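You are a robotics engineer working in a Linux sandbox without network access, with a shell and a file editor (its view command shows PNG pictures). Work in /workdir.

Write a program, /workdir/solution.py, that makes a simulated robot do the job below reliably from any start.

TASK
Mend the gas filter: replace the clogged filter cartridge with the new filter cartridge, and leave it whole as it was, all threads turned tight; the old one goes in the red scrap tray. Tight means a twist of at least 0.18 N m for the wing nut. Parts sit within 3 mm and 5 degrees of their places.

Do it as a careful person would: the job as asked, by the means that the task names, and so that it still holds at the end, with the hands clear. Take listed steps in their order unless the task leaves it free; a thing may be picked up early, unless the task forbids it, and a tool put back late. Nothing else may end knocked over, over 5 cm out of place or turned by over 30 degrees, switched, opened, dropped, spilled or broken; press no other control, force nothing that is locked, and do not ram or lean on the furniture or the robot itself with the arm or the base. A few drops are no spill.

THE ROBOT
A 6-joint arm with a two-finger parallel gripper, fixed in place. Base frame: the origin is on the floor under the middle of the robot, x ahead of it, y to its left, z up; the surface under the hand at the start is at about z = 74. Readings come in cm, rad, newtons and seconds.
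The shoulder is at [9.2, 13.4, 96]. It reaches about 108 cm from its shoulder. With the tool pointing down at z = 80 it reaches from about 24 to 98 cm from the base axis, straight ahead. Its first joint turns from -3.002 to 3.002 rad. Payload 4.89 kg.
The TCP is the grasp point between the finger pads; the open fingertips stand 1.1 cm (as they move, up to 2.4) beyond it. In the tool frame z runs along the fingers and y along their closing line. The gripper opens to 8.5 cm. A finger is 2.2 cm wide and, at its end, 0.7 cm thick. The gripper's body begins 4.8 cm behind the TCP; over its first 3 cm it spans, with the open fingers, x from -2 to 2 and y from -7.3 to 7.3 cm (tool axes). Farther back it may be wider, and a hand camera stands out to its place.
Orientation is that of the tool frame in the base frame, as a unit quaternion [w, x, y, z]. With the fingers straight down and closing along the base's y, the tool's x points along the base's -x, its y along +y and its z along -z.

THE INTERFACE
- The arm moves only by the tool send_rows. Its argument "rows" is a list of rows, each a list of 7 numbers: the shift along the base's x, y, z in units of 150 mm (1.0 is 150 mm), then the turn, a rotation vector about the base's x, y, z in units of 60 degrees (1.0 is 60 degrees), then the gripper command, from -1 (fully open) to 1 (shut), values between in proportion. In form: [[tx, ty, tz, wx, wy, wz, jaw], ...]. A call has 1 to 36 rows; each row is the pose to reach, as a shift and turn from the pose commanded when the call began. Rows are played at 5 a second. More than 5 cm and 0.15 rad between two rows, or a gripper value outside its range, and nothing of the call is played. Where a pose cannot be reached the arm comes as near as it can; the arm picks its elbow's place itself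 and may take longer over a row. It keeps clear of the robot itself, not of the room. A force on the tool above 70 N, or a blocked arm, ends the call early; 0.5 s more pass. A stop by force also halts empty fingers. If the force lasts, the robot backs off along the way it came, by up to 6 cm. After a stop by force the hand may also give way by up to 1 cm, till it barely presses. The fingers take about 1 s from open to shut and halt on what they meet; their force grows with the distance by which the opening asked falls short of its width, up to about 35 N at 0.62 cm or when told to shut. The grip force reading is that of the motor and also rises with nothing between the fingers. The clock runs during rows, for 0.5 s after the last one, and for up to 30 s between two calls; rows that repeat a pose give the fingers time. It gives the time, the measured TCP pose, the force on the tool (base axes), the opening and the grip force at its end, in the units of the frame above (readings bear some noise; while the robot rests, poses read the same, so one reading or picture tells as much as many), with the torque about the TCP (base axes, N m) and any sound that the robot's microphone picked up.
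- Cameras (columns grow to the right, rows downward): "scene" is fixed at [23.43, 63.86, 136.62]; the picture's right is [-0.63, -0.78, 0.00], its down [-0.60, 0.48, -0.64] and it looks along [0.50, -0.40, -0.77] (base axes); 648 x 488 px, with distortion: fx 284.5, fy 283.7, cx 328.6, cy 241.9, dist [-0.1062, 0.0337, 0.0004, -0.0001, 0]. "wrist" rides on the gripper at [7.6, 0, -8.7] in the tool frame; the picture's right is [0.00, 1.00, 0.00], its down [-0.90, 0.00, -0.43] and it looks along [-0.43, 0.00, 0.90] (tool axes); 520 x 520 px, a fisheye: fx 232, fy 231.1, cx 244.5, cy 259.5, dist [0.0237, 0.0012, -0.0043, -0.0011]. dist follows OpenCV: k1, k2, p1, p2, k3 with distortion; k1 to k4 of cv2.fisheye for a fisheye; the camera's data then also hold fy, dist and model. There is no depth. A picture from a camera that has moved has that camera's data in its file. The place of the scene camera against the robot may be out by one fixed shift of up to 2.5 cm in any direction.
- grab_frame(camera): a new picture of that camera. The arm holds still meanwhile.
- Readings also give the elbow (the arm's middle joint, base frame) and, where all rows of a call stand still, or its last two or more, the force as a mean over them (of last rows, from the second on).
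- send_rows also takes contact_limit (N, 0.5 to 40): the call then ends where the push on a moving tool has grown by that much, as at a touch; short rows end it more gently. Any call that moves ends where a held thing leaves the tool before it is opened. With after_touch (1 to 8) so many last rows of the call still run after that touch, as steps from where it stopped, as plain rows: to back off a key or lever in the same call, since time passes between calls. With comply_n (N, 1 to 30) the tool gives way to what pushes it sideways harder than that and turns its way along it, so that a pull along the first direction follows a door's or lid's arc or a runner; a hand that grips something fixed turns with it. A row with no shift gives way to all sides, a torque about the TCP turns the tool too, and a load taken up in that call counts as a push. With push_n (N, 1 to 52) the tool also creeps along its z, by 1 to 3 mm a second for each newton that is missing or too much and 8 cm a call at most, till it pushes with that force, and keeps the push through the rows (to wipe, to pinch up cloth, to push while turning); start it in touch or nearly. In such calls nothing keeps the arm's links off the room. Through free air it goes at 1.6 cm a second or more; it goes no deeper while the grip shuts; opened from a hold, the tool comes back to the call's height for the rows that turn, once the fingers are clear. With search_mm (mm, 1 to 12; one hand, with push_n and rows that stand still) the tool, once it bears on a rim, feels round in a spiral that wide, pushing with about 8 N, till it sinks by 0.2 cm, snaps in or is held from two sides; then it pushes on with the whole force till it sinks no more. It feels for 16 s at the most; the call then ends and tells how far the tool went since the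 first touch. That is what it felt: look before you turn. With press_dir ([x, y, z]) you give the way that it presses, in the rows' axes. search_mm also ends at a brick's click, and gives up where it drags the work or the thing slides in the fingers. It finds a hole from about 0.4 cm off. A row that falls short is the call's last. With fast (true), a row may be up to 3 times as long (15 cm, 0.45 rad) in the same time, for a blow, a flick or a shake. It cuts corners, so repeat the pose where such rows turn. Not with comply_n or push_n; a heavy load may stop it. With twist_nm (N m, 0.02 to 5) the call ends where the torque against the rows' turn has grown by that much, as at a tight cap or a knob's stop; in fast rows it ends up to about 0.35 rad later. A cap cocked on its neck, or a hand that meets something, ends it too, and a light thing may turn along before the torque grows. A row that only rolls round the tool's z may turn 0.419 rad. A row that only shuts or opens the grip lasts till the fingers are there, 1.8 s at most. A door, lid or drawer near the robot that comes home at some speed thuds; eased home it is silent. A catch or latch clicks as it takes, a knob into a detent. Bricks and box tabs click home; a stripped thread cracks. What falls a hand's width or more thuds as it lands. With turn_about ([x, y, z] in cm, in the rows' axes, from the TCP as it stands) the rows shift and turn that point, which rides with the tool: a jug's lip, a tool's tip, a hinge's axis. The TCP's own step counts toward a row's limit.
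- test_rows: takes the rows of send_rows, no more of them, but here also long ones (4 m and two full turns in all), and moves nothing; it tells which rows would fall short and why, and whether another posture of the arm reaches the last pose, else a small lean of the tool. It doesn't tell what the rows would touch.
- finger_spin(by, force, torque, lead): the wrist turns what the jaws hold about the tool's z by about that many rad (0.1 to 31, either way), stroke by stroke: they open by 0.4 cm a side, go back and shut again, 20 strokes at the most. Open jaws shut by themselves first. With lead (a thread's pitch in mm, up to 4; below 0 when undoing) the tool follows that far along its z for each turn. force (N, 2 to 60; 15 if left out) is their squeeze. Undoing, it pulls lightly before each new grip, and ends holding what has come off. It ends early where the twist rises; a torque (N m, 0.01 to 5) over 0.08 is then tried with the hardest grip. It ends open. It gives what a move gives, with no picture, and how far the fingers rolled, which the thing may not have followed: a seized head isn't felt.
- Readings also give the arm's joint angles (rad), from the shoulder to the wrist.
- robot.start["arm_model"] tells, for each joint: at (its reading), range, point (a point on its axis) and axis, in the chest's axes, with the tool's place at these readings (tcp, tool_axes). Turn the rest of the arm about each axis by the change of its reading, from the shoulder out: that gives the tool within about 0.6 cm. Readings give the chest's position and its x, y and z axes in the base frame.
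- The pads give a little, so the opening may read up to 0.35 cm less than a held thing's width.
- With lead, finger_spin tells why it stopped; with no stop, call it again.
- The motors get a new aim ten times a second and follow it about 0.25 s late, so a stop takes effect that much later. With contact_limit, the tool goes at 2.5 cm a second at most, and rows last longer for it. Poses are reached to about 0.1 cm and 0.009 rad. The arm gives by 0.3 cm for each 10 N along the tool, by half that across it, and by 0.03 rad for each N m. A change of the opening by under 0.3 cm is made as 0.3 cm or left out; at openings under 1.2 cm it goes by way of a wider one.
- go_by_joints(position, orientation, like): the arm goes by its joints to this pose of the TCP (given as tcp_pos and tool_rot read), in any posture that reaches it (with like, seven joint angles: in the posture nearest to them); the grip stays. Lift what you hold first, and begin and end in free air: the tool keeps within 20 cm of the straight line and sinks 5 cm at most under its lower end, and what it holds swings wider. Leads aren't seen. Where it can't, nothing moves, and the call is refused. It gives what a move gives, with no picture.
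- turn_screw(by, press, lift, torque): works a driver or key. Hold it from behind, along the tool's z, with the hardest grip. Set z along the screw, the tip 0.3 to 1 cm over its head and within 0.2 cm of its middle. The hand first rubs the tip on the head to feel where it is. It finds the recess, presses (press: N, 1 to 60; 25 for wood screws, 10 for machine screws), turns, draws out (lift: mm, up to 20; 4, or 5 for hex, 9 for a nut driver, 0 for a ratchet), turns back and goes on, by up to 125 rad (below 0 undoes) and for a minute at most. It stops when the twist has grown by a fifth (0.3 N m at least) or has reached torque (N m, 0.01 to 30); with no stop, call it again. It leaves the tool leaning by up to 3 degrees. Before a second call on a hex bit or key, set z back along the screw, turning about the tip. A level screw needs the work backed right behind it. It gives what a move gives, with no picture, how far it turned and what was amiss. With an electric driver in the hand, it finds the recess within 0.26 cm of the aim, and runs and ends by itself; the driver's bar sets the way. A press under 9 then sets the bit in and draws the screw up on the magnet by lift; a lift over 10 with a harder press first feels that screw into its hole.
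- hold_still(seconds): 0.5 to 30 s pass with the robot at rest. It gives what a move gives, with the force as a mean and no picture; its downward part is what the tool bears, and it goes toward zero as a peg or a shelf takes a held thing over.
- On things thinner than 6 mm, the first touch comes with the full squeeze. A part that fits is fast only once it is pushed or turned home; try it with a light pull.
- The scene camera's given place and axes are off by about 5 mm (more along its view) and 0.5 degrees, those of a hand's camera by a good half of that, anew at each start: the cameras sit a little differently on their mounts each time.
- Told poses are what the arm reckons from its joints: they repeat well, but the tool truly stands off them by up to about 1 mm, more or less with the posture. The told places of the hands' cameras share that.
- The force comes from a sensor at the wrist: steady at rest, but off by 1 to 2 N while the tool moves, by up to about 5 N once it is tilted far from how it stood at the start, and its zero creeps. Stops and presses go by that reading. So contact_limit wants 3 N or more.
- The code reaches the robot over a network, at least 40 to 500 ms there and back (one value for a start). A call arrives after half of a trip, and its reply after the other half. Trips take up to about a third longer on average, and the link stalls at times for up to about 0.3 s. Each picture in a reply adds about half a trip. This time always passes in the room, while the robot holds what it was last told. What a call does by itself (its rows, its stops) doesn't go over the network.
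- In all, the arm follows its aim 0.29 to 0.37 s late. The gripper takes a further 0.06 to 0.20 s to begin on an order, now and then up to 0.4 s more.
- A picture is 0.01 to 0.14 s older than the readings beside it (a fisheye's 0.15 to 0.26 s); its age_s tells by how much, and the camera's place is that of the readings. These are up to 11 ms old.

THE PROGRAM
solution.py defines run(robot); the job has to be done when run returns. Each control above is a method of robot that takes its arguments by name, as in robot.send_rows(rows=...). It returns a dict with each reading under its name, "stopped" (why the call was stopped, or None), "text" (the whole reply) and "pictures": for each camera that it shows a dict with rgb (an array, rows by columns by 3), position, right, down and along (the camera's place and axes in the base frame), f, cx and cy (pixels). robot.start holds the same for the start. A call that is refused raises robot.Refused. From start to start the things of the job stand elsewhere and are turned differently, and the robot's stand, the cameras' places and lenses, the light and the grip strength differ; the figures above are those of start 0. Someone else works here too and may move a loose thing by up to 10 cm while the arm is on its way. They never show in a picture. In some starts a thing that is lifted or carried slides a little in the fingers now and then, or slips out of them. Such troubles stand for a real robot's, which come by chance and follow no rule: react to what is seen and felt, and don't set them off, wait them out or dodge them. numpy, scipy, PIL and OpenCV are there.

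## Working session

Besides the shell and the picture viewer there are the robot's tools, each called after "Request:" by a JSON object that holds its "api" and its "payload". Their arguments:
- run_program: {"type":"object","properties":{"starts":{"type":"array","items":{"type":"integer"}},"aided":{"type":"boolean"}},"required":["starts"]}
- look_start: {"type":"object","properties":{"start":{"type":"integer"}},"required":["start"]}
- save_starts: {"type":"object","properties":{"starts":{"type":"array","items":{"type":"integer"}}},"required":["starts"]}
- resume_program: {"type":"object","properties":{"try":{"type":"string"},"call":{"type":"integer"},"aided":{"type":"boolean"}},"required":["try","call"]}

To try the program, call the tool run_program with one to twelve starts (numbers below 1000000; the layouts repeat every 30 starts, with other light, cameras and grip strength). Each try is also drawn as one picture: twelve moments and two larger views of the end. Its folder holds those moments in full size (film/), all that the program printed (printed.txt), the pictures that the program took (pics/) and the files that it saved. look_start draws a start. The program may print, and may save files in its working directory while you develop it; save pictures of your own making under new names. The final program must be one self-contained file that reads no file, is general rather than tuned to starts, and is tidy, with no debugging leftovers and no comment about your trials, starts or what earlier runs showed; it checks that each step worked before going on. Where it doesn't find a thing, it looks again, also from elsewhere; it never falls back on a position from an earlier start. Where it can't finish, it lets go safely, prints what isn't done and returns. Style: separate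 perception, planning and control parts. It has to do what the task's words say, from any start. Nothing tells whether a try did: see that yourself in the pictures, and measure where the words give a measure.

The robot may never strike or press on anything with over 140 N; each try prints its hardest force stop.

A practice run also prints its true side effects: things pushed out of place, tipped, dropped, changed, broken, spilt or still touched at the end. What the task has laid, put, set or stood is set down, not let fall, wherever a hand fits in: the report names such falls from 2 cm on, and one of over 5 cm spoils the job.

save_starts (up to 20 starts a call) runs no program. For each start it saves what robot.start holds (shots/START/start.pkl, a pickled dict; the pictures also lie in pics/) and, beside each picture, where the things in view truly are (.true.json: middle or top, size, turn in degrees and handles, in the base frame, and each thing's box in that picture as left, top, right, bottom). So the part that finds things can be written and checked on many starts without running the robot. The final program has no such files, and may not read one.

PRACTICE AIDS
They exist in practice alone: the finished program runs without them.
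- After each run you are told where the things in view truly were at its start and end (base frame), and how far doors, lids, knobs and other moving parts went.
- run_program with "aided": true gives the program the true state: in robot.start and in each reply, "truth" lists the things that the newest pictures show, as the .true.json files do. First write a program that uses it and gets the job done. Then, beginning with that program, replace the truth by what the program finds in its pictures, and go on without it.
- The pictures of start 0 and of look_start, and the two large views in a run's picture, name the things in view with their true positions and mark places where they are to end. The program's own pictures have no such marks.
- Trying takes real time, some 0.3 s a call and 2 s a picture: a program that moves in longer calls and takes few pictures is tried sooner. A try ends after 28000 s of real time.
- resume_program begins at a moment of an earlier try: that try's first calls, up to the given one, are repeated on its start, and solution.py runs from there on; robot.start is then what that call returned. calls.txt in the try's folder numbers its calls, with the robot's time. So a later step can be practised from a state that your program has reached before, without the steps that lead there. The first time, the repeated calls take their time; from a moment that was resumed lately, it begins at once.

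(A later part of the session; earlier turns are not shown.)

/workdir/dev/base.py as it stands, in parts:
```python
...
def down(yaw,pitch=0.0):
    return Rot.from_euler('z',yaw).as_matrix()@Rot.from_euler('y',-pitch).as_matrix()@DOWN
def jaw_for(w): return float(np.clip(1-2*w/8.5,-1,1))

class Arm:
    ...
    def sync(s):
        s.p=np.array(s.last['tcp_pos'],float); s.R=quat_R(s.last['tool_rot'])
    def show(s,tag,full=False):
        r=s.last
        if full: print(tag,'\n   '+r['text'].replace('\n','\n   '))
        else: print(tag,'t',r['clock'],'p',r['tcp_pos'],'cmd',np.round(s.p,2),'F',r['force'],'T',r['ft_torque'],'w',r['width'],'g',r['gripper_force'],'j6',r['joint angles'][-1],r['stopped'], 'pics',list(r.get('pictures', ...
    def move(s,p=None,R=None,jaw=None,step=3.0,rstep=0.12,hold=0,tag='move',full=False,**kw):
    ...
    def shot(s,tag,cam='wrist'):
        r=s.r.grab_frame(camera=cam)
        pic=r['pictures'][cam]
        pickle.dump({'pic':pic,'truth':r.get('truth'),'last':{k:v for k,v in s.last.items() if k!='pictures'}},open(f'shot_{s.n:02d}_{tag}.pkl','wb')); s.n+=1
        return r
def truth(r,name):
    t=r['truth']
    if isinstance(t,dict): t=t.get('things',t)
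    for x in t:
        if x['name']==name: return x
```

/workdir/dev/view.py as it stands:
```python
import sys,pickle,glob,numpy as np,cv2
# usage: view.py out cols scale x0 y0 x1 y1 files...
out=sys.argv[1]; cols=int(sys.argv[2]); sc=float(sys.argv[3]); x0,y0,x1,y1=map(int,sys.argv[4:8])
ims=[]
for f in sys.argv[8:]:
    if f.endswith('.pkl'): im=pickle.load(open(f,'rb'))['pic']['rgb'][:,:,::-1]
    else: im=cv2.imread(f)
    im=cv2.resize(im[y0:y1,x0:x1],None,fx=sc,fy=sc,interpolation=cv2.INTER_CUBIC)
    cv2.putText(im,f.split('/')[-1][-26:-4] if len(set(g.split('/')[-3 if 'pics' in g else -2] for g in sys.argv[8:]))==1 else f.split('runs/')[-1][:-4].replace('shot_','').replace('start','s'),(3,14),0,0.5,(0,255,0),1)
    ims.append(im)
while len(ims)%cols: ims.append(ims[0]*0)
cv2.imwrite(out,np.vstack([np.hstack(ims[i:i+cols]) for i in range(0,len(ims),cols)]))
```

Request:
{"api": "run_program", "payload": {"starts": [0], "aided": true}}

```text
start 0: the program ran to its end; ended at 243 s after 41 calls; force stops 0; side effects: none; picture: runs/005_start0/film.png
truly, at the start (base frame, cm): new filter cartridge middle [35.7, 69.8, 76.2], turned 162.0 degrees; filter bowl middle [54.5, 50.0, 81.3], turned -90.0 degrees; wing nut middle [54.5, 50.0, 85.4], turned -90.0 degrees; scrap top [53.9, 34.8, 74.4], turned -90.0 degrees; ear defenders middle [90.0, -2.0, 78.1], turned -60.0 degrees
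truly, at the end (base frame, cm): new filter cartridge middle [35.7, 69.8, 76.2], turned 162.0 degrees; filter bowl middle [54.5, 50.0, 81.3], turned -90.0 degrees; wing nut middle [54.5, 50.0, 85.5], turned -152.0 degrees; scrap top [53.9, 34.8, 74.4], turned -90.0 degrees; red scrap tray middle [53.9, 34.8, 75.5], turned -90.0 degrees; filter leaflet middle [76.2, 52.6, 87.3], turned -79.0 degrees
e pics []
move t 58.9 p [54.44, 50.01, 86.87] cmd [54.5 50.  86.9] F [-2.6, 1.5, 0.0] T [0.04, -0.01, -0.02] w 1.8 g 20.3 j6 -1.866 None pics []
move t 60.3 p [54.45, 50.03, 86.88] cmd [54.5 50.  86.9] F [-1.1, -0.3, 0.5] T [0.06, -0.11, -0.01] w 1.8 g 20.1 j6 -1.965 None pics []
move t 61.7 p [54.45, 50.03, 86.88] cmd [54.5 50.  86.9] F [-0.3, -0.6, 0.4] T [0.1, -0.06, -0.02] w 1.8 g 19.9 j6 -2.063 None pics []
move t 63.1 p [54.45, 50.02, 86.88] cmd [54.5 50.  86.9] F [-0.2, 0.0, -0.1] T [0.01, -0.04, -0.02] w 1.8 g 20.3 j6 -2.161 None pics []
{'name': 'wing nut', 'centre': [54.5, 50.0, 85.4], 'size': [4.4, 1.8, 2.2], 'yaw': -22.0, 'tilt': 0, 'foot_top_z': [84.3, 86.5]}
spin 
   clock: 115.0
   tcp_pos: [54.47, 50.01, 87.0]
   tool_rot: [0.002, 0.981, -0.194, -0.001]
   force: [-0.1, 0.3, -0.1]
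   mean force: [-0.05, 0.39, -0.04]
   ft_torque: [-0.04, -0.02, -0.01]
   width: 4.79
   gripper_force: 0.0
   joint angles: [0.607, 0.613, 0.0, 1.478, 2.087, 1.571, -2.143]
   elbow: [25.7, 14.5, 130.79]
   chest position: [0.01, 0.01, 95.99]
   chest axes: [[1.0, 0.0, 0.0], [0.0, 1.0, 0.0], [0.0, 0.0, 1.0]]
   fingers rolled: -6.004
   strokes: 5
{'name': 'wing nut', 'centre': [54.5, 50.0, 85.5], 'size': [4.4, 1.8, 2.2], 'yaw': 134.0, 'tilt': 0, 'foot_top_z': [84.4, 86.6]}
spin 
   clock: 177.6
   tcp_pos: [54.46, 49.99, 87.2]
   tool_rot: [0.004, 0.886, -0.463, 0.0]
   force: [-0.2, -0.5, -0.4]
   mean force: [-0.18, -0.58, -0.29]
   ft_torque: [0.08, -0.04, -0.01]
   width: 2.56
   gripper_force: 0.2
   joint angles: [0.609, 0.611, 0.0, 1.475, 2.08, 1.574, -1.569]
   elbow: [25.59, 14.5, 130.81]
   chest position: [0.01, 0.01, 95.99]
   chest axes: [[1.0, 0.0, 0.0], [0.0, 1.0, 0.0], [0.0, 0.0, 1.0]]
   fingers rolled: -12.008
   strokes: 5
{'name': 'wing nut', 'centre': [54.5, 50.0, 85.5], 'size': [4.4, 1.8, 2.2], 'yaw': 148.0, 'tilt': 0, 'foot_top_z': [84.4, 86.6]}
spin 
   clock: 243.3
   tcp_pos: [54.46, 50.02, 87.45]
   tool_rot: [0.003, 0.999, 0.04, 0.002]
   force: [0.2, -0.2, 0.0]
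   mean force: [-0.26, -0.23, 0.16]
   ft_torque: [0.03, 0.01, -0.01]
   width: 2.56
   gripper_force: 0.0
   joint angles: [0.609, 0.606, 0.0, 1.478, 2.086, 1.576, -2.613]
   elbow: [25.5, 14.4, 130.9]
   chest position: [0.01, 0.01, 95.99]
   chest axes: [[1.0, 0.0, 0.0], [0.0, 1.0, 0.0], [0.0, 0.0, 1.0]]
   fingers rolled: -13.614
   strokes: 5
{'name': 'wing nut', 'centre': [54.5, 50.0, 85.5], 'size': [4.4, 1.8, 2.2], 'yaw': -152.0, 'tilt': 0, 'foot_top_z': [84.4, 86.6]}
```

```bash
cd /workdir/runs; cat $(ls -d */ | tail -1)printed.txt | grep -v -e chest -e elbow | cut -c1-330
```

```text
move t 4.4 p [38.5, 49.93, 100.02] cmd [ 38.5  50.  100. ] F [0.6, -0.3, -0.3] T [0.06, 0.07, -0.01] w 8.53 g 0.0 j6 0.768 None pics []
move t 7.8 p [38.53, 49.89, 77.51] cmd [38.5 50.  77.5] F [0.2, -0.1, 0.2] T [0.02, 0.02, 0.02] w 8.53 g 0.2 j6 0.766 None pics []
touch t 12.2 p [38.55, 49.94, 75.05] cmd [38.5 50.  74.5] F [0.3, 0.4, 0.4] T [-0.03, 0.0, 0.0] w 8.53 g 0.2 j6 0.766 stopped in row 19: the force on the tool changed by as much as was asked; the commanded pose now lies on the row's line, as far along as the tool got pics []
move t 13.2 p [38.51, 49.93, 77.05] cmd [38.55 49.94 77.05] F [-0.5, -0.1, -0.6] T [0.02, -0.09, -0.03] w 8.53 g 0.1 j6 0.766 None pics []
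move t 15.2 p [38.44, 49.98, 77.49] cmd [38.5 50.  77.5] F [0.0, -0.6, -0.4] T [0.07, -0.02, -0.02] w 5.44 g 0.1 j6 0.768 None pics []
touch t 18.3 p [38.46, 49.99, 76.01] cmd [38.5 50.  74.5] F [-0.1, -0.5, 1.0] T [0.1, -0.04, -0.01] w 5.44 g 0.2 j6 0.768 stopped in row 12: the force on the tool changed by as much as was asked; the commanded pose now lies on the row's line, as far along as the tool got pics []
move t 19.3 p [38.46, 50.0, 77.96] cmd [38.46 49.99 78.01] F [-0.1, -0.2, -0.1] T [0.03, -0.03, 0.0] w 5.44 g 0.1 j6 0.768 None pics []
move t 21.3 p [38.51, 50.03, 77.51] cmd [38.5 50.  77.5] F [-0.4, -0.9, 0.6] T [0.11, -0.06, 0.02] w 3.85 g 0.2 j6 0.768 None pics []
touch t 24.0 p [38.5, 50.05, 76.26] cmd [38.5 50.  74.5] F [-0.2, -0.5, 1.0] T [0.08, -0.07, 0.02] w 3.85 g 0.1 j6 0.768 stopped in row 11: the force on the tool changed by as much as was asked; the commanded pose now lies on the row's line, as far along as the tool got pics []
move t 25.0 p [38.5, 50.03, 78.23] cmd [38.5  50.05 78.26] F [-0.1, -0.6, -0.1] T [0.08, -0.03, -0.01] w 3.85 g 0.0 j6 0.768 None pics []
move t 27.0 p [38.48, 50.05, 77.51] cmd [38.5 50.  77.5] F [0.1, -0.6, 0.0] T [0.09, -0.01, 0.01] w 1.84 g 0.0 j6 0.768 None pics []
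touch t 29.6 p [38.48, 50.0, 76.4] cmd [38.5 50.  74.5] F [0.2, -0.4, 0.6] T [0.07, 0.01, 0.02] w 1.84 g 0.1 j6 0.768 stopped in row 10: the force on the tool changed by as much as was asked; the commanded pose now lies on the row's line, as far along as the tool got pics []
move t 30.6 p [38.47, 49.98, 78.37] cmd [38.48 50.   78.4 ] F [0.3, -0.2, -0.2] T [0.02, 0.03, -0.02] w 1.84 g 0.0 j6 0.768 None pics []
move t 32.6 p [38.52, 49.93, 77.49] cmd [38.5 50.  77.5] F [0.2, 0.5, 0.3] T [-0.08, 0.01, 0.02] w 0.0 g 25.9 j6 0.766 None pics []
touch 
   clock: 35.2
   tcp_pos: [38.54, 49.97, 76.39]
   tool_rot: [0.0, 0.0, 1.0, 0.0]
   force: [0.4, -0.1, 0.7]
   ft_torque: [0.06, 0.02, 0.01]
   width: 0.0
   gripper_force: 25.8
   joint angles: [0.766, 0.592, 0.0, 1.878, 2.47, 1.571, 0.766]
   joints allow a turn about the tool's z of: [2.269, -3.84]
   stopped in row 10: the force on the tool changed by as much as was asked; the commanded pose now lies on the row's line, as far along as the tool got
move t 36.2 p [38.51, 49.95, 78.35] cmd [38.54 49.97 78.39] F [0.0, -0.1, -0.8] T [0.01, 0.0, -0.02] w 0.0 g 25.5 j6 0.766 None pics []
move t 38.2 p [38.47, 50.0, 94.93] cmd [38.5 50.  95. ] F [0.1, -0.4, -0.3] T [0.05, -0.01, -0.02] w 4.0 g 0.1 j6 0.768 None pics []
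move t 41.8 p [54.5, 49.99, 91.97] cmd [54.5 50.  92. ] F [0.2, -0.1, 0.1] T [0.0, 0.01, 0.0] w 4.0 g 0.1 j6 -0.962 None pics []
move t 43.8 p [54.49, 50.02, 86.86] cmd [54.5 50.  86.9] F [0.2, 0.1, 0.0] T [0.0, 0.01, 0.0] w 4.0 g 0.0 j6 -0.96 None pics []
move 
   clock: 46.2
   tcp_pos: [54.46, 50.02, 86.85]
   tool_rot: [-0.001, -0.706, 0.708, 0.001]
   force: [-0.3, 0.1, 0.2]
   mean force: [-0.52, -0.1, 0.01]
   ft_torque: [-0.01, -0.01, 0.0]
   width: 1.8
   gripper_force: 20.3
   joint angles: [0.607, 0.614, 0.0, 1.482, 2.093, 1.569, -0.96]
   joints allow a turn about the tool's z of: [4.014, -2.094]
move t 47.7 p [54.45, 50.03, 86.85] cmd [54.5 50.  86.9] F [-0.5, -1.0, 0.0] T [0.12, -0.07, -0.02] w 1.8 g 20.5 j6 -1.061 None pics []
move t 49.1 p [54.45, 50.03, 86.85] cmd [54.5 50.  86.9] F [-0.4, 0.0, 0.2] T [-0.01, -0.04, -0.01] w 1.8 g 20.2 j6 -1.161 None pics []
move t 50.5 p [54.45, 50.03, 86.86] cmd [54.5 50.  86.9] F [-0.7, -0.4, 0.4] T [0.05, -0.09, -0.02] w 1.8 g 20.5 j6 -1.262 None pics []
move t 51.9 p [54.45, 50.02, 86.86] cmd [54.5 50.  86.9] F [-2.5, 1.2, 0.1] T [0.07, -0.02, -0.02] w 1.8 g 19.6 j6 -1.363 None pics []
move t 53.3 p [54.45, 50.02, 86.86] cmd [54.5 50.  86.9] F [-0.4, -0.5, 0.6] T [0.07, -0.04, -0.02] w 1.8 g 20.2 j6 -1.463 None pics []
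move t 54.7 p [54.45, 50.02, 86.86] cmd [54.5 50.  86.9] F [-2.6, 1.1, 0.3] T [0.06, 0.01, -0.03] w 1.8 g 19.8 j6 -1.566 None pics []
move t 56.1 p [54.44, 50.02, 86.86] cmd [54.5 50.  86.9] F [-3.0, 1.6, 0.1] T [0.08, -0.03, -0.02] w 1.8 g 19.8 j6 -1.662 None pics []
move t 57.5 p [54.44, 50.01, 86.87] cmd [54.5 50.  86.9] F [-2.7, 0.8, 0.2] T [0.18, 0.03, -0.02] w 1.8 g 20.5 j6 -1.766 None pics []
move t 58.9 p [54.44, 50.01, 86.87] cmd [54.5 50.  86.9] F [-2.6, 1.5, 0.0] T [0.04, -0.01, -0.02] w 1.8 g 20.3 j6 -1.866 None pics []
move t 60.3 p [54.45, 50.03, 86.88] cmd [54.5 50.  86.9] F [-1.1, -0.3, 0.5] T [0.06, -0.11, -0.01] w 1.8 g 20.1 j6 -1.965 None pics []
move t 61.7 p [54.45, 50.03, 86.88] cmd [54.5 50.  86.9] F [-0.3, -0.6, 0.4] T [0.1, -0.06, -0.02] w 1.8 g 19.9 j6 -2.063 None pics []
move t 63.1 p [54.45, 50.02, 86.88] cmd [54.5 50.  86.9] F [-0.2, 0.0, -0.1] T [0.01, -0.04, -0.02] w 1.8 g 20.3 j6 -2.161 None pics []
{'name': 'wing nut', 'centre': [54.5, 50.0, 85.4], 'size': [4.4, 1.8, 2.2], 'yaw': -22.0, 'tilt': 0, 'foot_top_z': [84.3, 86.5]}
spin 
   clock: 115.0
   tcp_pos: [54.47, 50.01, 87.0]
   tool_rot: [0.002, 0.981, -0.194, -0.001]
   force: [-0.1, 0.3, -0.1]
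   mean force: [-0.05, 0.39, -0.04]
   ft_torque: [-0.04, -0.02, -0.01]
   width: 4.79
   gripper_force: 0.0
   joint angles: [0.607, 0.613, 0.0, 1.478, 2.087, 1.571, -2.143]
   fingers rolled: -6.004
   strokes: 5
{'name': 'wing nut', 'centre': [54.5, 50.0, 85.5], 'size': [4.4, 1.8, 2.2], 'yaw': 134.0, 'tilt': 0, 'foot_top_z': [84.4, 86.6]}
spin 
   clock: 177.6
   tcp_pos: [54.46, 49.99, 87.2]
   tool_rot: [0.004, 0.886, -0.463, 0.0]
   force: [-0.2, -0.5, -0.4]
   mean force: [-0.18, -0.58, -0.29]
   ft_torque: [0.08, -0.04, -0.01]
   width: 2.56
   gripper_force: 0.2
   joint angles: [0.609, 0.611, 0.0, 1.475, 2.08, 1.574, -1.569]
   fingers rolled: -12.008
   strokes: 5
{'name': 'wing nut', 'centre': [54.5, 50.0, 85.5], 'size': [4.4, 1.8, 2.2], 'yaw': 148.0, 'tilt': 0, 'foot_top_z': [84.4, 86.6]}
spin 
   clock: 243.3
   tcp_pos: [54.46, 50.02, 87.45]
   tool_rot: [0.003, 0.999, 0.04, 0.002]
   force: [0.2, -0.2, 0.0]
   mean force: [-0.26, -0.23, 0.16]
   ft_torque: [0.03, 0.01, -0.01]
   width: 2.56
   gripper_force: 0.0
   joint angles: [0.609, 0.606, 0.0, 1.478, 2.086, 1.576, -2.613]
   fingers rolled: -13.614
   strokes: 5
{'name': 'wing nut', 'centre': [54.5, 50.0, 85.5], 'size': [4.4, 1.8, 2.2], 'yaw': -152.0, 'tilt': 0, 'foot_top_z': [84.4, 86.6]}
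```

```bash
cd /workdir/dev; cat >> base.py <<'E'
def Rz(a): return Rot.from_euler('z',a).as_matrix()
def roll(a,ang,dz=0.0,jaw=None,tag='roll',hold=0,rs=0.4,pre=(),post=(),**kw):
    """ang about base +z"""
    if jaw is not None: a.jaw=jaw
    n=max(1,int(np.ceil(abs(ang)/rs)))
    rows=list(pre)+[[0,0,dz*k/n/15,0,0,ang*k/n/np.radians(60),a.jaw] for k in range(1,n+1)]
    rows+=[rows[-1]]*hold
    a.last=a.r.send_rows(rows=[[float(x) for x in r] for r in rows],**kw)
    a.p=a.p+[0,0,dz]; a.R=Rz(ang)@a.R
    a.show(tag)
    if a.last['stopped']: a.sync()
    return a.last
E
cat > e3.py <<'E'
def run(robot):
    a=Arm(robot)
    c=np.array(truth(robot.start,'filter bowl')['centre'])
    a.move([c[0],c[1],100],down(0),jaw=jaw_for(5.6))
    a.move([c[0],c[1],92],down(-np.pi/2))
    a.move([c[0],c[1],86.9],step=1)
    for i in range(24):
        a.move(jaw=jaw_for(1.3),hold=2,tag='grip')
        f0=a.last['mean force'][2]
        roll(a,np.pi,0.06,hold=3)
        f1=a.last['mean force'][2]
        z=a.p.copy()
        a.move(z+[0,0,0.2],hold=3,tag='pull')
        f2=a.last['mean force'][2]
        r=robot.grab_frame(camera='wrist')
        print('   STROKE',i,f0,f1,f2,truth(r,'wing nut'))
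        if f2>-1.5: break
        a.move(z,hold=1)
        a.move(jaw=jaw_for(5.6))
        roll(a,-np.pi)
    a.move(a.p+[0,0,3],step=1)
    r=a.shot('nutheld'); print(r['truth'])
E
cat base.py e3.py > ../solution.py
```

```text
(no output)
```

Request:
{"api": "run_program", "payload": {"starts": [0], "aided": true}}

```text
start 0: the program ran to its end; ended at 167 s after 93 calls; force stops 0; side effects: gf nut is still touched; picture: runs/006_start0/film.png
truly, at the start (base frame, cm): new filter cartridge middle [35.7, 69.8, 76.2], turned 162.0 degrees; filter bowl middle [54.5, 50.0, 81.3], turned -90.0 degrees; wing nut middle [54.5, 50.0, 85.4], turned -90.0 degrees; scrap top [53.9, 34.8, 74.4], turned -90.0 degrees; ear defenders middle [90.0, -2.0, 78.1], turned -60.0 degrees
truly, at the end (base frame, cm): new filter cartridge middle [35.7, 69.8, 76.2], turned 162.0 degrees; filter bowl middle [54.5, 50.0, 81.4], turned -90.0 degrees; wing nut middle [54.5, 49.9, 89.4], turned 68.0 degrees; scrap top [53.9, 34.8, 74.4], turned -90.0 degrees; red scrap tray middle [53.9, 34.8, 75.5], turned -90.0 degrees; filter leaflet middle [76.2, 52.6, 87.3], turned -79.0 degrees
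j6 2.178 None pics []
grip t 148.9 p [54.49, 49.93, 87.56] cmd [54.5  50.   87.56] F [-1.7, -2.8, 1.3] T [0.07, 0.07, 0.01] w 1.66 g 20.2 j6 2.178 None pics []
roll t 151.9 p [54.44, 50.06, 87.64] cmd [54.5  50.   87.62] F [-0.8, 3.1, -0.2] T [0.21, -0.04, -0.04] w 1.66 g 20.5 j6 -0.965 None pics []
pull t 153.5 p [54.43, 50.07, 87.64] cmd [54.5  50.   87.82] F [-1.6, 1.8, -3.9] T [0.17, -0.01, -0.03] w 1.69 g 20.5 j6 -0.969 None pics []
   STROKE 11 0.68 0.01 -3.8 {'name': 'wing nut', 'centre': [54.5, 50.0, 86.1], 'size': [4.4, 1.8, 2.2], 'yaw': -113.0, 'tilt': 0, 'foot_top_z': [85.0, 87.2]}
move t 154.9 p [54.43, 50.07, 87.64] cmd [54.5  50.   87.62] F [-2.5, 0.9, -0.2] T [0.18, 0.01, -0.03] w 1.69 g 20.2 j6 -0.969 None pics []
move t 156.5 p [54.55, 50.02, 87.64] cmd [54.5  50.   87.62] F [-0.1, -1.2, 0.0] T [0.17, -0.03, -0.01] w 5.62 g 0.0 j6 -0.962 None pics []
roll t 158.9 p [54.51, 49.97, 87.64] cmd [54.5  50.   87.62] F [-0.2, 0.1, -0.5] T [-0.02, -0.03, -0.02] w 5.62 g 0.0 j6 2.18 None pics []
grip t 160.9 p [54.46, 49.95, 87.63] cmd [54.5  50.   87.62] F [-1.1, 0.5, -0.6] T [-0.04, -0.07, -0.02] w 1.66 g 20.4 j6 2.182 None pics []
roll t 163.9 p [54.49, 50.01, 87.68] cmd [54.5  50.   87.68] F [-1.9, 2.4, 0.1] T [0.11, 0.07, -0.01] w 1.66 g 20.1 j6 -0.969 None pics []
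pull t 165.5 p [54.49, 50.01, 87.78] cmd [54.5  50.   87.88] F [-1.8, 2.5, -1.5] T [0.1, 0.02, -0.01] w 1.66 g 20.3 j6 -0.969 None pics []
   STROKE 12 -0.3 0.21 -1.29 {'name': 'wing nut', 'centre': [54.5, 50.0, 86.3], 'size': [4.4, 1.8, 2.2], 'yaw': 68.0, 'tilt': 0, 'foot_top_z': [85.2, 87.4]}
move t 167.0 p [54.49, 49.94, 90.88] cmd [54.5  50.   90.88] F [-0.2, -0.6, -0.7] T [0.09, -0.04, 0.0] w 1.66 g 20.2 j6 -0.963 None pics []
[{'name': 'new filter cartridge', 'centre': [35.7, 69.8, 76.2], 'size': [3.8, 3.8, 4.4], 'yaw': 162.0, 'tilt': 0, 'foot_top_z': [74.0, 78.4]}, {'name': 'filter bowl', 'centre': [54.5, 50.0, 81.4], 'size': [5.4, 5.4, 5.9], 'yaw': -90.0, 'tilt': 0, 'foot_top_z': [78.4, 84.3]}, {'name': 'wing nut', 'centre': [54.5, 49.9, 89.4], 'size': [4.4, 1.8, 2.2], 'yaw': 68.0, 'tilt': 0, 'foot_top_z': [88.3, 90.5]}, {'name': 'scrap', 'top': [53.9, 34.8, 74.4], 'size': [13.4, 10.4], 'yaw': -90.0}, {'name': 'red scrap tray', 'centre': [53.9, 34.8, 75.5], 'size': [14.0, 11.0, 3.0], 'yaw': -90.0, 'tilt': 0, 'foot_top_z': [74.0, 77.0]}, {'name': 'filter leaflet', 'centre': [76.2, 52.6, 87.3], 'size': [42.0, 19.3, 26.5], 'yaw': -79.0, 'tilt': 0, 'foot_top_z': [74.0, 100.5]}]
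```

```bash
cd /workdir/runs; cat $(ls -d */ | tail -1)printed.txt | grep -v -e chest -e elbow | cut -c1-230 | grep -e STROKE -e pull; tail -3 $(ls -d */ | tail -1)calls.txt
```

```text
pull t 17.1 p [54.45, 50.03, 87.02] cmd [54.5  50.   87.16] F [-2.2, 2.0, -2.1] T [0.04, -0.02, -0.01] w 1.8 g 20.3 j6 -0.969 None pics []
   STROKE 0 0.05 0.25 -2.0 {'name': 'wing nut', 'centre': [54.5, 50.0, 85.5], 'size': [4.4, 1.8, 2.2], 'yaw': 90.0, 'tilt': 0, 'foot_top_z': [84.4, 86.6]}
pull t 29.9 p [54.47, 50.03, 87.04] cmd [54.5  50.   87.22] F [-1.8, 2.1, -3.9] T [0.05, -0.08, 0.0] w 1.8 g 19.9 j6 -0.965 None pics []
   STROKE 1 0.22 0.24 -3.81 {'name': 'wing nut', 'centre': [54.5, 50.0, 85.5], 'size': [4.4, 1.8, 2.2], 'yaw': -90.0, 'tilt': 0, 'foot_top_z': [84.4, 86.6]}
pull t 42.6 p [54.45, 50.04, 87.12] cmd [54.5  50.   87.28] F [-1.5, 2.1, -4.3] T [0.14, 0.01, 0.0] w 1.8 g 19.6 j6 -0.97 None pics []
   STROKE 2 0.28 -0.19 -4.12 {'name': 'wing nut', 'centre': [54.5, 50.0, 85.6], 'size': [4.4, 1.8, 2.2], 'yaw': 89.0, 'tilt': 0, 'foot_top_z': [84.5, 86.7]}
pull t 54.9 p [54.46, 50.03, 87.19] cmd [54.5  50.   87.34] F [-2.0, 1.6, -1.6] T [0.05, -0.05, -0.03] w 1.8 g 23.2 j6 -0.962 None pics []
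   STROKE 3 0.04 0.47 -1.73 {'name': 'wing nut', 'centre': [54.5, 50.0, 85.6], 'size': [4.4, 1.8, 2.2], 'yaw': -91.0, 'tilt': 0, 'foot_top_z': [84.5, 86.7]}
pull t 66.9 p [54.45, 50.03, 87.19] cmd [54.5 50.  87.4] F [-1.3, 1.8, -4.3] T [0.16, 0.03, -0.03] w 1.8 g 20.1 j6 -0.97 None pics []
   STROKE 4 0.15 -0.17 -4.42 {'name': 'wing nut', 'centre': [54.5, 50.0, 85.7], 'size': [4.4, 1.8, 2.2], 'yaw': 89.0, 'tilt': 0, 'foot_top_z': [84.6, 86.8]}
pull t 79.0 p [54.46, 50.05, 87.26] cmd [54.5  50.   87.46] F [-0.9, 2.3, -3.7] T [0.06, 0.01, -0.03] w 1.8 g 20.3 j6 -0.969 None pics []
   STROKE 5 -0.32 0.27 -3.57 {'name': 'wing nut', 'centre': [54.5, 50.0, 85.8], 'size': [4.4, 1.8, 2.2], 'yaw': -91.0, 'tilt': 0, 'foot_top_z': [84.7, 86.9]}
pull t 91.7 p [54.49, 50.03, 87.33] cmd [54.5  50.   87.52] F [-1.1, 2.2, -4.1] T [0.14, -0.01, -0.02] w 1.8 g 20.3 j6 -0.97 None pics []
   STROKE 6 0.09 -0.05 -4.21 {'name': 'wing nut', 'centre': [54.5, 50.0, 85.8], 'size': [4.4, 1.8, 2.2], 'yaw': 88.0, 'tilt': 0, 'foot_top_z': [84.7, 86.9]}
pull t 103.8 p [54.46, 50.05, 87.39] cmd [54.5  50.   87.58] F [-0.9, 1.9, -4.2] T [0.21, 0.01, 0.01] w 1.8 g 21.4 j6 -0.97 None pics []
   STROKE 7 -0.02 0.37 -3.8 {'name': 'wing nut', 'centre': [54.5, 50.0, 85.9], 'size': [4.4, 1.8, 2.2], 'yaw': -92.0, 'tilt': 0, 'foot_top_z': [84.8, 87.0]}
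pull t 116.2 p [54.47, 50.02, 87.45] cmd [54.5  50.   87.64] F [-1.4, 2.1, -4.5] T [0.03, -0.01, -0.02] w 1.8 g 19.8 j6 -0.963 None pics []
   STROKE 8 -0.18 0.26 -3.93 {'name': 'wing nut', 'centre': [54.5, 50.0, 86.0], 'size': [4.4, 1.8, 2.2], 'yaw': 87.0, 'tilt': 0, 'foot_top_z': [84.9, 87.1]}
pull t 129.0 p [54.45, 49.95, 87.54] cmd [54.5 50.  87.7] F [-2.4, -1.1, -4.0] T [0.05, 0.09, 0.01] w 1.69 g 20.9 j6 -0.965 None pics []
   STROKE 9 0.04 0.63 -3.56 {'name': 'wing nut', 'centre': [54.5, 50.0, 86.0], 'size': [4.4, 1.8, 2.2], 'yaw': -111.0, 'tilt': 0, 'foot_top_z': [84.9, 87.1]}
pull t 141.2 p [54.42, 50.06, 87.56] cmd [54.5  50.   87.76] F [0.2, 4.3, -4.6] T [0.22, -0.03, -0.03] w 1.66 g 20.5 j6 -0.969 None pics []
   STROKE 10 0.0 -0.01 -4.27 {'name': 'wing nut', 'centre': [54.5, 50.0, 86.1], 'size': [4.4, 1.8, 2.2], 'yaw': 68.0, 'tilt': 0, 'foot_top_z': [85.0, 87.2]}
pull t 153.5 p [54.43, 50.07, 87.64] cmd [54.5  50.   87.82] F [-1.6, 1.8, -3.9] T [0.17, -0.01, -0.03] w 1.69 g 20.5 j6 -0.969 None pics []
   STROKE 11 0.68 0.01 -3.8 {'name': 'wing nut', 'centre': [54.5, 50.0, 86.1], 'size': [4.4, 1.8, 2.2], 'yaw': -113.0, 'tilt': 0, 'foot_top_z': [85.0, 87.2]}
pull t 165.5 p [54.49, 50.01, 87.78] cmd [54.5  50.   87.88] F [-1.8, 2.5, -1.5] T [0.1, 0.02, -0.01] w 1.66 g 20.3 j6 -0.969 None pics []
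   STROKE 12 -0.3 0.21 -1.29 {'name': 'wing nut', 'centre': [54.5, 50.0, 86.3], 'size': [4.4, 1.8, 2.2], 'yaw': 68.0, 'tilt': 0, 'foot_top_z': [85.2, 87.4]}
91 165.6 s grab_frame
92 167.0 s send_rows
93 167.1 s grab_frame
```

```bash
cd /workdir/dev; cat > e4.py <<'E'
def run(robot):
    a=Arm(robot); a.jaw=jaw_for(1.3)
    c=np.array([54.5,50.0])
    a.move([44,42,91]); a.move([42,46,78],down(0))
    a.shot('nutlow')
    a.move([42,46,75.5],step=0.15,contact_limit=4,tag='touch')
    a.move(jaw=jaw_for(5),hold=2)
    a.move(a.p+[0,0,6],jaw=-1)
    r=a.shot('nutdown'); print(truth(r,'wing nut'))
    a.move([42,46,92])
    a.move([c[0]+7.6,c[1],90]); a.shot('bowltop')
    a.move([c[0],c[1],90]); a.shot('bowltop')
    a.move([c[0],c[1],83.3],step=1)
    a.move(jaw=jaw_for(4.9),hold=3,tag='grip'); a.shot('bowlgrip')
    for k in range(8):
        a.move(a.p+[0,0,1],step=0.5,hold=2)
    r=a.shot('bowlup'); print(r['truth'])
    a.move(a.p+[0,0,2])
    a.move([42,57,93]); a.move([42,57,80])
    a.move([42,57,77],step=0.15,contact_limit=4,tag='touch')
    a.move(jaw=-1,hold=2)
    a.move(a.p+[0,0,8]); r=a.shot('bowldown'); print(r['truth'])
    a.move([42,57,92])
    a.move([c[0]+7.6,c[1],90]); r=a.shot('open'); print(r['truth'])
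    a.move([c[0],c[1],90]); a.shot('open')
    a.move([c[0]-6,c[1],90],down(0,np.radians(30)))
    a.move([c[0]-3,c[1],86],down(0,np.radians(40)))
    a.shot('side')
    a.move([c[0],c[1],92],down(0))
E
cat base.py e4.py > ../solution.py
```

```text
(no output)
```

Request:
{"api": "resume_program", "payload": {"try": "006_start0", "call": 92, "aided": true}}

```text
start 0: the program ran to its end; ended at 223 s after 40 calls; force stops 0; side effects: none; picture: runs/007_start0/film.png
truly, at the start (base frame, cm): new filter cartridge middle [35.7, 69.8, 76.2], turned 162.0 degrees; filter bowl middle [54.5, 50.0, 81.3], turned -90.0 degrees; wing nut middle [54.5, 50.0, 85.4], turned -90.0 degrees; scrap top [53.9, 34.8, 74.4], turned -90.0 degrees; ear defenders middle [90.0, -2.0, 78.1], turned -60.0 degrees
truly, at the end (base frame, cm): new filter cartridge middle [35.7, 69.8, 76.2], turned 162.0 degrees; swarf catcher ring middle [54.5, 50.0, 83.3], turned -90.0 degrees; filter bowl middle [42.0, 57.0, 77.0], turned -90.0 degrees; wing nut middle [42.0, 46.0, 75.1], turned -22.0 degrees; clogged filter cartridge middle [54.5, 50.0, 80.6], turned -90.0 degrees; scrap top [53.9, 34.8, 74.4], turned -90.0 degrees; red scrap tray middle [53.9, 34.8, 75.5], turned -90.0 degrees; filter leaflet middle [76.2, 52.6, 87.3], turned -79.0 degrees
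74.0, 79.9]}, {'name': 'wing nut', 'centre': [42.0, 46.0, 75.1], 'size': [4.4, 1.8, 2.2], 'yaw': -22.0, 'tilt': 0, 'foot_top_z': [74.0, 76.2]}, {'name': 'clogged filter cartridge', 'centre': [54.5, 50.0, 80.6], 'size': [3.8, 3.8, 4.4], 'yaw': -90.0, 'tilt': 0, 'foot_top_z': [78.4, 82.8]}, {'name': 'scrap', 'top': [53.9, 34.8, 74.4], 'size': [13.4, 10.4], 'yaw': -90.0}, {'name': 'red scrap tray', 'centre': [53.9, 34.8, 75.5], 'size': [14.0, 11.0, 3.0], 'yaw': -90.0, 'tilt': 0, 'foot_top_z': [74.0, 77.0]}, {'name': 'filter leaflet', 'centre': [76.2, 52.6, 87.3], 'size': [42.0, 19.3, 26.5], 'yaw': -79.0, 'tilt': 0, 'foot_top_z': [74.0, 100.5]}]
move t 213.8 p [42.04, 56.98, 92.0] cmd [42. 57. 92.] F [-0.3, -1.1, 0.2] T [0.15, -0.06, 0.0] w 8.53 g 0.1 j6 0.803 None pics []
move t 216.2 p [62.11, 49.97, 90.02] cmd [62.1 50.  90. ] F [0.1, -0.2, 0.5] T [0.01, -0.02, 0.01] w 8.53 g 0.1 j6 0.543 None pics []
[{'name': 'new filter cartridge', 'centre': [35.7, 69.8, 76.2], 'size': [3.8, 3.8, 4.4], 'yaw': 162.0, 'tilt': 0, 'foot_top_z': [74.0, 78.4]}, {'name': 'swarf catcher ring', 'centre': [54.5, 50.0, 83.3], 'size': [3.0, 3.0, 1.0], 'yaw': -90.0, 'tilt': 0, 'foot_top_z': [82.8, 83.8]}, {'name': 'filter bowl', 'centre': [42.0, 57.0, 77.0], 'size': [5.4, 5.4, 5.9], 'yaw': -90.0, 'tilt': 0, 'foot_top_z': [74.0, 79.9]}, {'name': 'wing nut', 'centre': [42.0, 46.0, 75.1], 'size': [4.4, 1.8, 2.2], 'yaw': -22.0, 'tilt': 0, 'foot_top_z': [74.0, 76.2]}, {'name': 'clogged filter cartridge', 'centre': [54.5, 50.0, 80.6], 'size': [3.8, 3.8, 4.4], 'yaw': -90.0, 'tilt': 0, 'foot_top_z': [78.4, 82.8]}, {'name': 'scrap', 'top': [53.9, 34.8, 74.4], 'size': [13.4, 10.4], 'yaw': -90.0}, {'name': 'filter leaflet', 'centre': [76.2, 52.6, 87.3], 'size': [42.0, 19.3, 26.5], 'yaw': -79.0, 'tilt': 0, 'foot_top_z':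 [74.0, 100.5]}, {'name': 'red scrap tray', 'centre': [53.9, 34.8, 75.5], 'size': [14.0, 11.0, 3.0], 'yaw': -90.0, 'tilt': 0, 'foot_top_z': [74.0, 77.0]}]
move t 217.8 p [54.5, 49.91, 90.05] cmd [54.5 50.  90. ] F [-0.2, -0.2, 0.3] T [0.05, -0.05, 0.0] w 8.53 g 0.1 j6 0.602 None pics []
move t 219.7 p [48.49, 49.98, 90.0] cmd [48.5 50.  90. ] F [0.7, 0.5, 0.4] T [-0.03, 0.08, 0.0] w 8.53 g 0.0 j6 0.723 None pics []
move t 221.1 p [51.49, 49.95, 86.06] cmd [51.5 50.  86. ] F [0.9, 0.7, 0.7] T [-0.07, 0.12, -0.01] w 8.53 g 0.1 j6 0.677 None pics []
move t 223.2 p [54.51, 49.95, 92.01] cmd [54.5 50.  92. ] F [-0.3, -0.6, 0.1] T [0.08, -0.07, -0.01] w 8.53 g 0.0 j6 0.613 None pics []
```

```bash
cd /workdir/runs; R=$(ls -d */ | tail -1); cat ${R}printed.txt | cut -c1-1200; tail -2 ${R}calls.txt; python3 ../dev/view.py /tmp/a.png 4 1.7 100 80 400 380 $R/shot*.pkl
```

```text
move t 168.8 p [44.04, 41.99, 91.03] cmd [44. 42. 91.] F [0.0, -0.2, 0.0] T [0.05, 0.0, -0.01] w 1.66 g 19.8 j6 -0.972 None pics []
move t 172.4 p [42.03, 45.98, 78.03] cmd [42. 46. 78.] F [-0.2, -0.1, -0.3] T [0.03, -0.05, 0.02] w 1.66 g 20.3 j6 0.67 None pics []
touch t 175.6 p [42.04, 46.0, 76.61] cmd [42.  46.  75.5] F [0.3, -1.1, 0.2] T [0.16, 0.02, 0.0] w 1.66 g 21.0 j6 0.67 stopped in row 12: the force on the tool changed by as much as was asked; the commanded pose now lies on the row's line, as far along as the tool got pics []
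move t 177.4 p [42.03, 46.0, 76.61] cmd [42.04 46.   76.61] F [0.2, -0.9, 0.0] T [0.14, 0.0, 0.01] w 5.0 g 0.1 j6 0.67 None pics []
move t 178.6 p [42.03, 45.98, 82.63] cmd [42.04 46.   82.61] F [-0.1, -0.7, -0.4] T [0.11, -0.05, -0.03] w 8.53 g 0.1 j6 0.67 None pics []
{'name': 'wing nut', 'centre': [42.0, 46.0, 75.1], 'size': [4.4, 1.8, 2.2], 'yaw': -22.0, 'tilt': 0, 'foot_top_z': [74.0, 76.2]}
move t 180.4 p [42.05, 46.0, 91.99] cmd [42. 46. 92.] F [-0.6, -0.6, -0.1] T [0.09, -0.09, -0.02] w 8.53 g 0.1 j6 0.67 None pics []
move t 182.6 p [62.04, 49.97, 89.99] cmd [62.1 50.  90. ] F [-0.3, -1.0, -0.2] T [0.13, -0.06, -0.01] w 8.53 g 0.0 j6 0.545 None pics []
move t 184.1 p [54.45, 49.95, 89.95] cmd [54.5 50.  90. ] F [-0.1, -0.4, 0.0] T [0.07, -0.03, 0.01] w 8.53 g 0.1 j6 0.602 None pics []
move t 186.5 p [54.48, 49.97, 83.29] cmd [54.5 50.  83.3] F [0.3, -0.4, 0.1] T [0.09, 0.03, 0.0] w 8.53 g 0.0 j6 0.602 None pics []
grip t 188.7 p [54.48, 49.97, 83.31] cmd [54.5 50.  83.3] F [0.6, -0.2, 0.1] T [0.05, 0.07, 0.01] w 5.4 g 20.4 j6 0.602 None pics []
move t 190.4 p [54.47, 49.97, 84.27] cmd [54.5 50.  84.3] F [-0.4, 0.1, -1.5] T [-0.02, -0.08, -0.01] w 5.4 g 20.3 j6 0.602 None pics []
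move t 192.0 p [54.47, 50.0, 85.3] cmd [54.5 50.  85.3] F [0.1, 0.2, -0.7] T [-0.01, 0.01, -0.02] w 5.4 g 20.5 j6 0.602 None pics []
move t 193.6 p [54.47, 49.99, 86.29] cmd [54.5 50.  86.3] F [-0.8, -0.2, -1.2] T [0.03, -0.14, -0.01] w 5.4 g 20.8 j6 0.602 None pics []
move t 195.2 p [54.47, 49.97, 87.3] cmd [54.5 50.  87.3] F [-0.6, -0.7, -1.1] T [0.08, -0.1, 0.0] w 5.4 g 20.2 j6 0.602 None pics []
move t 196.8 p [54.46, 50.0, 88.28] cmd [54.5 50.  88.3] F [0.0, -0.3, -1.0] T [0.07, 0.0, -0.03] w 5.4 g 20.2 j6 0.602 None pics []
move t 198.4 p [54.46, 49.98, 89.25] cmd [54.5 50.  89.3] F [-0.4, -0.7, -1.3] T [0.11, -0.07, -0.03] w 5.4 g 20.8 j6 0.602 None pics []
move t 200.0 p [54.46, 49.99, 90.27] cmd [54.5 50.  90.3] F [-0.6, -0.1, -1.1] T [0.03, -0.11, -0.01] w 5.4 g 20.2 j6 0.602 None pics []
move t 201.6 p [54.47, 50.02, 91.29] cmd [54.5 50.  91.3] F [0.0, -0.4, -0.9] T [0.07, 0.01, -0.03] w 5.4 g 20.4 j6 0.602 None pics []
[{'name': 'new filter cartridge', 'centre': [35.7, 69.8, 76.2], 'size': [3.8, 3.8, 4.4], 'yaw': 162.0, 'tilt': 0, 'foot_top_z': [74.0, 78.4]}, {'name': 'filter bowl', 'centre': [54.5, 50.0, 89.3], 'size': [5.4, 5.4, 5.9], 'yaw': -90.0, 'tilt': 0, 'foot_top_z': [86.4, 92.3]}, {'name': 'wing nut', 'centre': [42.0, 46.0, 75.1], 'size': [4.4, 1.8, 2.2], 'yaw': -22.0, 'tilt': 0, 'foot_top_z': [74.0, 76.2]}, {'name': 'clogged filter cartridge', 'centre': [54.5, 50.0, 80.6], 'size': [3.8, 3.8, 4.4], 'yaw': -90.0, 'tilt': 0, 'foot_top_z': [78.4, 82.8]}, {'name': 'scrap', 'top': [53.9, 34.8, 74.4], 'size': [13.4, 10.4], 'yaw': -90.0}, {'name': 'red scrap tray', 'centre': [53.9, 34.8, 75.5], 'size': [14.0, 11.0, 3.0], 'yaw': -90.0, 'tilt': 0, 'foot_top_z': [74.0, 77.0]}, {'name': 'filter leaflet', 'centre': [76.2, 52.6, 87.3], 'size': [42.0, 19.3, 26.5],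 'yaw': -79.0, 'tilt': 0, 'foot_top_z': [74.0, 100.5]}]
move t 202.8 p [54.49, 50.0, 93.3] cmd [54.5 50.  93.3] F [0.1, -0.3, -0.7] T [0.05, -0.01, -0.03] w 5.4 g 20.6 j6 0.602 None pics []
move t 204.6 p [41.99, 57.02, 92.98] cmd [42. 57. 93.] F [-0.5, -0.3, -0.8] T [0.03, -0.09, -0.02] w 5.4 g 20.5 j6 0.805 None pics []
move t 206.4 p [41.96, 57.0, 79.95] cmd [42. 57. 80.] F [-0.3, -0.4, -0.2] T [0.07, -0.04, 0.0] w 5.4 g 20.8 j6 0.805 None pics []
touch t 209.1 p [41.96, 57.02, 78.9] cmd [42. 57. 77.] F [-0.1, 0.4, 0.1] T [-0.02, -0.04, 0.02] w 5.4 g 20.3 j6 0.805 stopped in row 10: the force on the tool changed by as much as was asked; the commanded pose now lies on the row's line, as far along as the tool got pics []
move t 211.1 p [41.96, 57.02, 78.9] cmd [41.96 57.02 78.9 ] F [0.0, 0.2, 0.3] T [-0.03, -0.03, 0.02] w 8.53 g 0.1 j6 0.803 None pics []
move t 212.4 p [41.94, 56.98, 86.88] cmd [41.96 57.02 86.9 ] F [-0.5, -0.2, 0.5] T [0.01, -0.09, -0.02] w 8.53 g 0.1 j6 0.803 None pics []
[{'name': 'new filter cartridge', 'centre': [35.7, 69.8, 76.2], 'size': [3.8, 3.8, 4.4], 'yaw': 162.0, 'tilt': 0, 'foot_top_z': [74.0, 78.4]}, {'name': 'swarf catcher ring', 'centre': [54.5, 50.0, 83.3], 'size': [3.0, 3.0, 1.0], 'yaw': -90.0, 'tilt': 0, 'foot_top_z': [82.8, 83.8]}, {'name': 'filter bowl', 'centre': [42.0, 57.0, 77.0], 'size': [5.4, 5.4, 5.9], 'yaw': -90.0, 'tilt': 0, 'foot_top_z': [74.0, 79.9]}, {'name': 'wing nut', 'centre': [42.0, 46.0, 75.1], 'size': [4.4, 1.8, 2.2], 'yaw': -22.0, 'tilt': 0, 'foot_top_z': [74.0, 76.2]}, {'name': 'clogged filter cartridge', 'centre': [54.5, 50.0, 80.6], 'size': [3.8, 3.8, 4.4], 'yaw': -90.0, 'tilt': 0, 'foot_top_z': [78.4, 82.8]}, {'name': 'scrap', 'top': [53.9, 34.8, 74.4], 'size': [13.4, 10.4], 'yaw': -90.0}, {'name': 'red scrap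 tray', 'centre': [53.9, 34.8, 75.5], 'size': [14.0, 11.0, 3.0], 'yaw': -90.0, 'tilt': 0, 'foot_top_z': [74.0, 77.0]}, {'name': 'filter leaflet', 'centre': [76.2, 52.6, 87.3], 'size': [42.0, 19.3, 26.5], 'yaw': -79.0, 'tilt': 0, 'foot_top_z': [74.0, 100.5]}]
move t 213.8 p [42.04, 56.98, 92.0] cmd [42. 57. 92.] F [-0.3, -1.1, 0.2] T [0.15, -0.06, 0.0] w 8.53 g 0.1 j6 0.803 None pics []
move t 216.2 p [62.11, 49.97, 90.02] cmd [62.1 50.  90. ] F [0.1, -0.2, 0.5] T [0.01, -0.02, 0.01] w 8.53 g 0.1 j6 0.543 None pics []
[{'name': 'new filter cartridge', 'centre': [35.7, 69.8, 76.2], 'size': [3.8, 3.8, 4.4], 'yaw': 162.0, 'tilt': 0, 'foot_top_z': [74.0, 78.4]}, {'name': 'swarf catcher ring', 'centre': [54.5, 50.0, 83.3], 'size': [3.0, 3.0, 1.0], 'yaw': -90.0, 'tilt': 0, 'foot_top_z': [82.8, 83.8]}, {'name': 'filter bowl', 'centre': [42.0, 57.0, 77.0], 'size': [5.4, 5.4, 5.9], 'yaw': -90.0, 'tilt': 0, 'foot_top_z': [74.0, 79.9]}, {'name': 'wing nut', 'centre': [42.0, 46.0, 75.1], 'size': [4.4, 1.8, 2.2], 'yaw': -22.0, 'tilt': 0, 'foot_top_z': [74.0, 76.2]}, {'name': 'clogged filter cartridge', 'centre': [54.5, 50.0, 80.6], 'size': [3.8, 3.8, 4.4], 'yaw': -90.0, 'tilt': 0, 'foot_top_z': [78.4, 82.8]}, {'name': 'scrap', 'top': [53.9, 34.8, 74.4], 'size': [13.4, 10.4], 'yaw': -90.0}, {'name': 'filter leaflet', 'centre': [76.2, 52.6, 87.3], 'size': [42.0, 19.3, 26.5], 'yaw': -79.0, 'tilt': 0, 'foot_top_z': [74.0, 100.5]}, {'name': 'red scrap tray', 'centre': [53.9, 34.8, 75.5], 'size': [14.0, 11.0, 3.0], 'yaw': -90.0, 'tilt': 0, 'foot_top_z': [74.0, 77.0]}]
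move t 217.8 p [54.5, 49.91, 90.05] cmd [54.5 50.  90. ] F [-0.2, -0.2, 0.3] T [0.05, -0.05, 0.0] w 8.53 g 0.1 j6 0.602 None pics []
move t 219.7 p [48.49, 49.98, 90.0] cmd [48.5 50.  90. ] F [0.7, 0.5, 0.4] T [-0.03, 0.08, 0.0] w 8.53 g 0.0 j6 0.723 None pics []
move t 221.1 p [51.49, 49.95, 86.06] cmd [51.5 50.  86. ] F [0.9, 0.7, 0.7] T [-0.07, 0.12, -0.01] w 8.53 g 0.1 j6 0.677 None pics []
move t 223.2 p [54.51, 49.95, 92.01] cmd [54.5 50.  92. ] F [-0.3, -0.6, 0.1] T [0.08, -0.07, -0.01] w 8.53 g 0.0 j6 0.613 None pics []
131 221.2 s grab_frame
132 223.2 s send_rows
```

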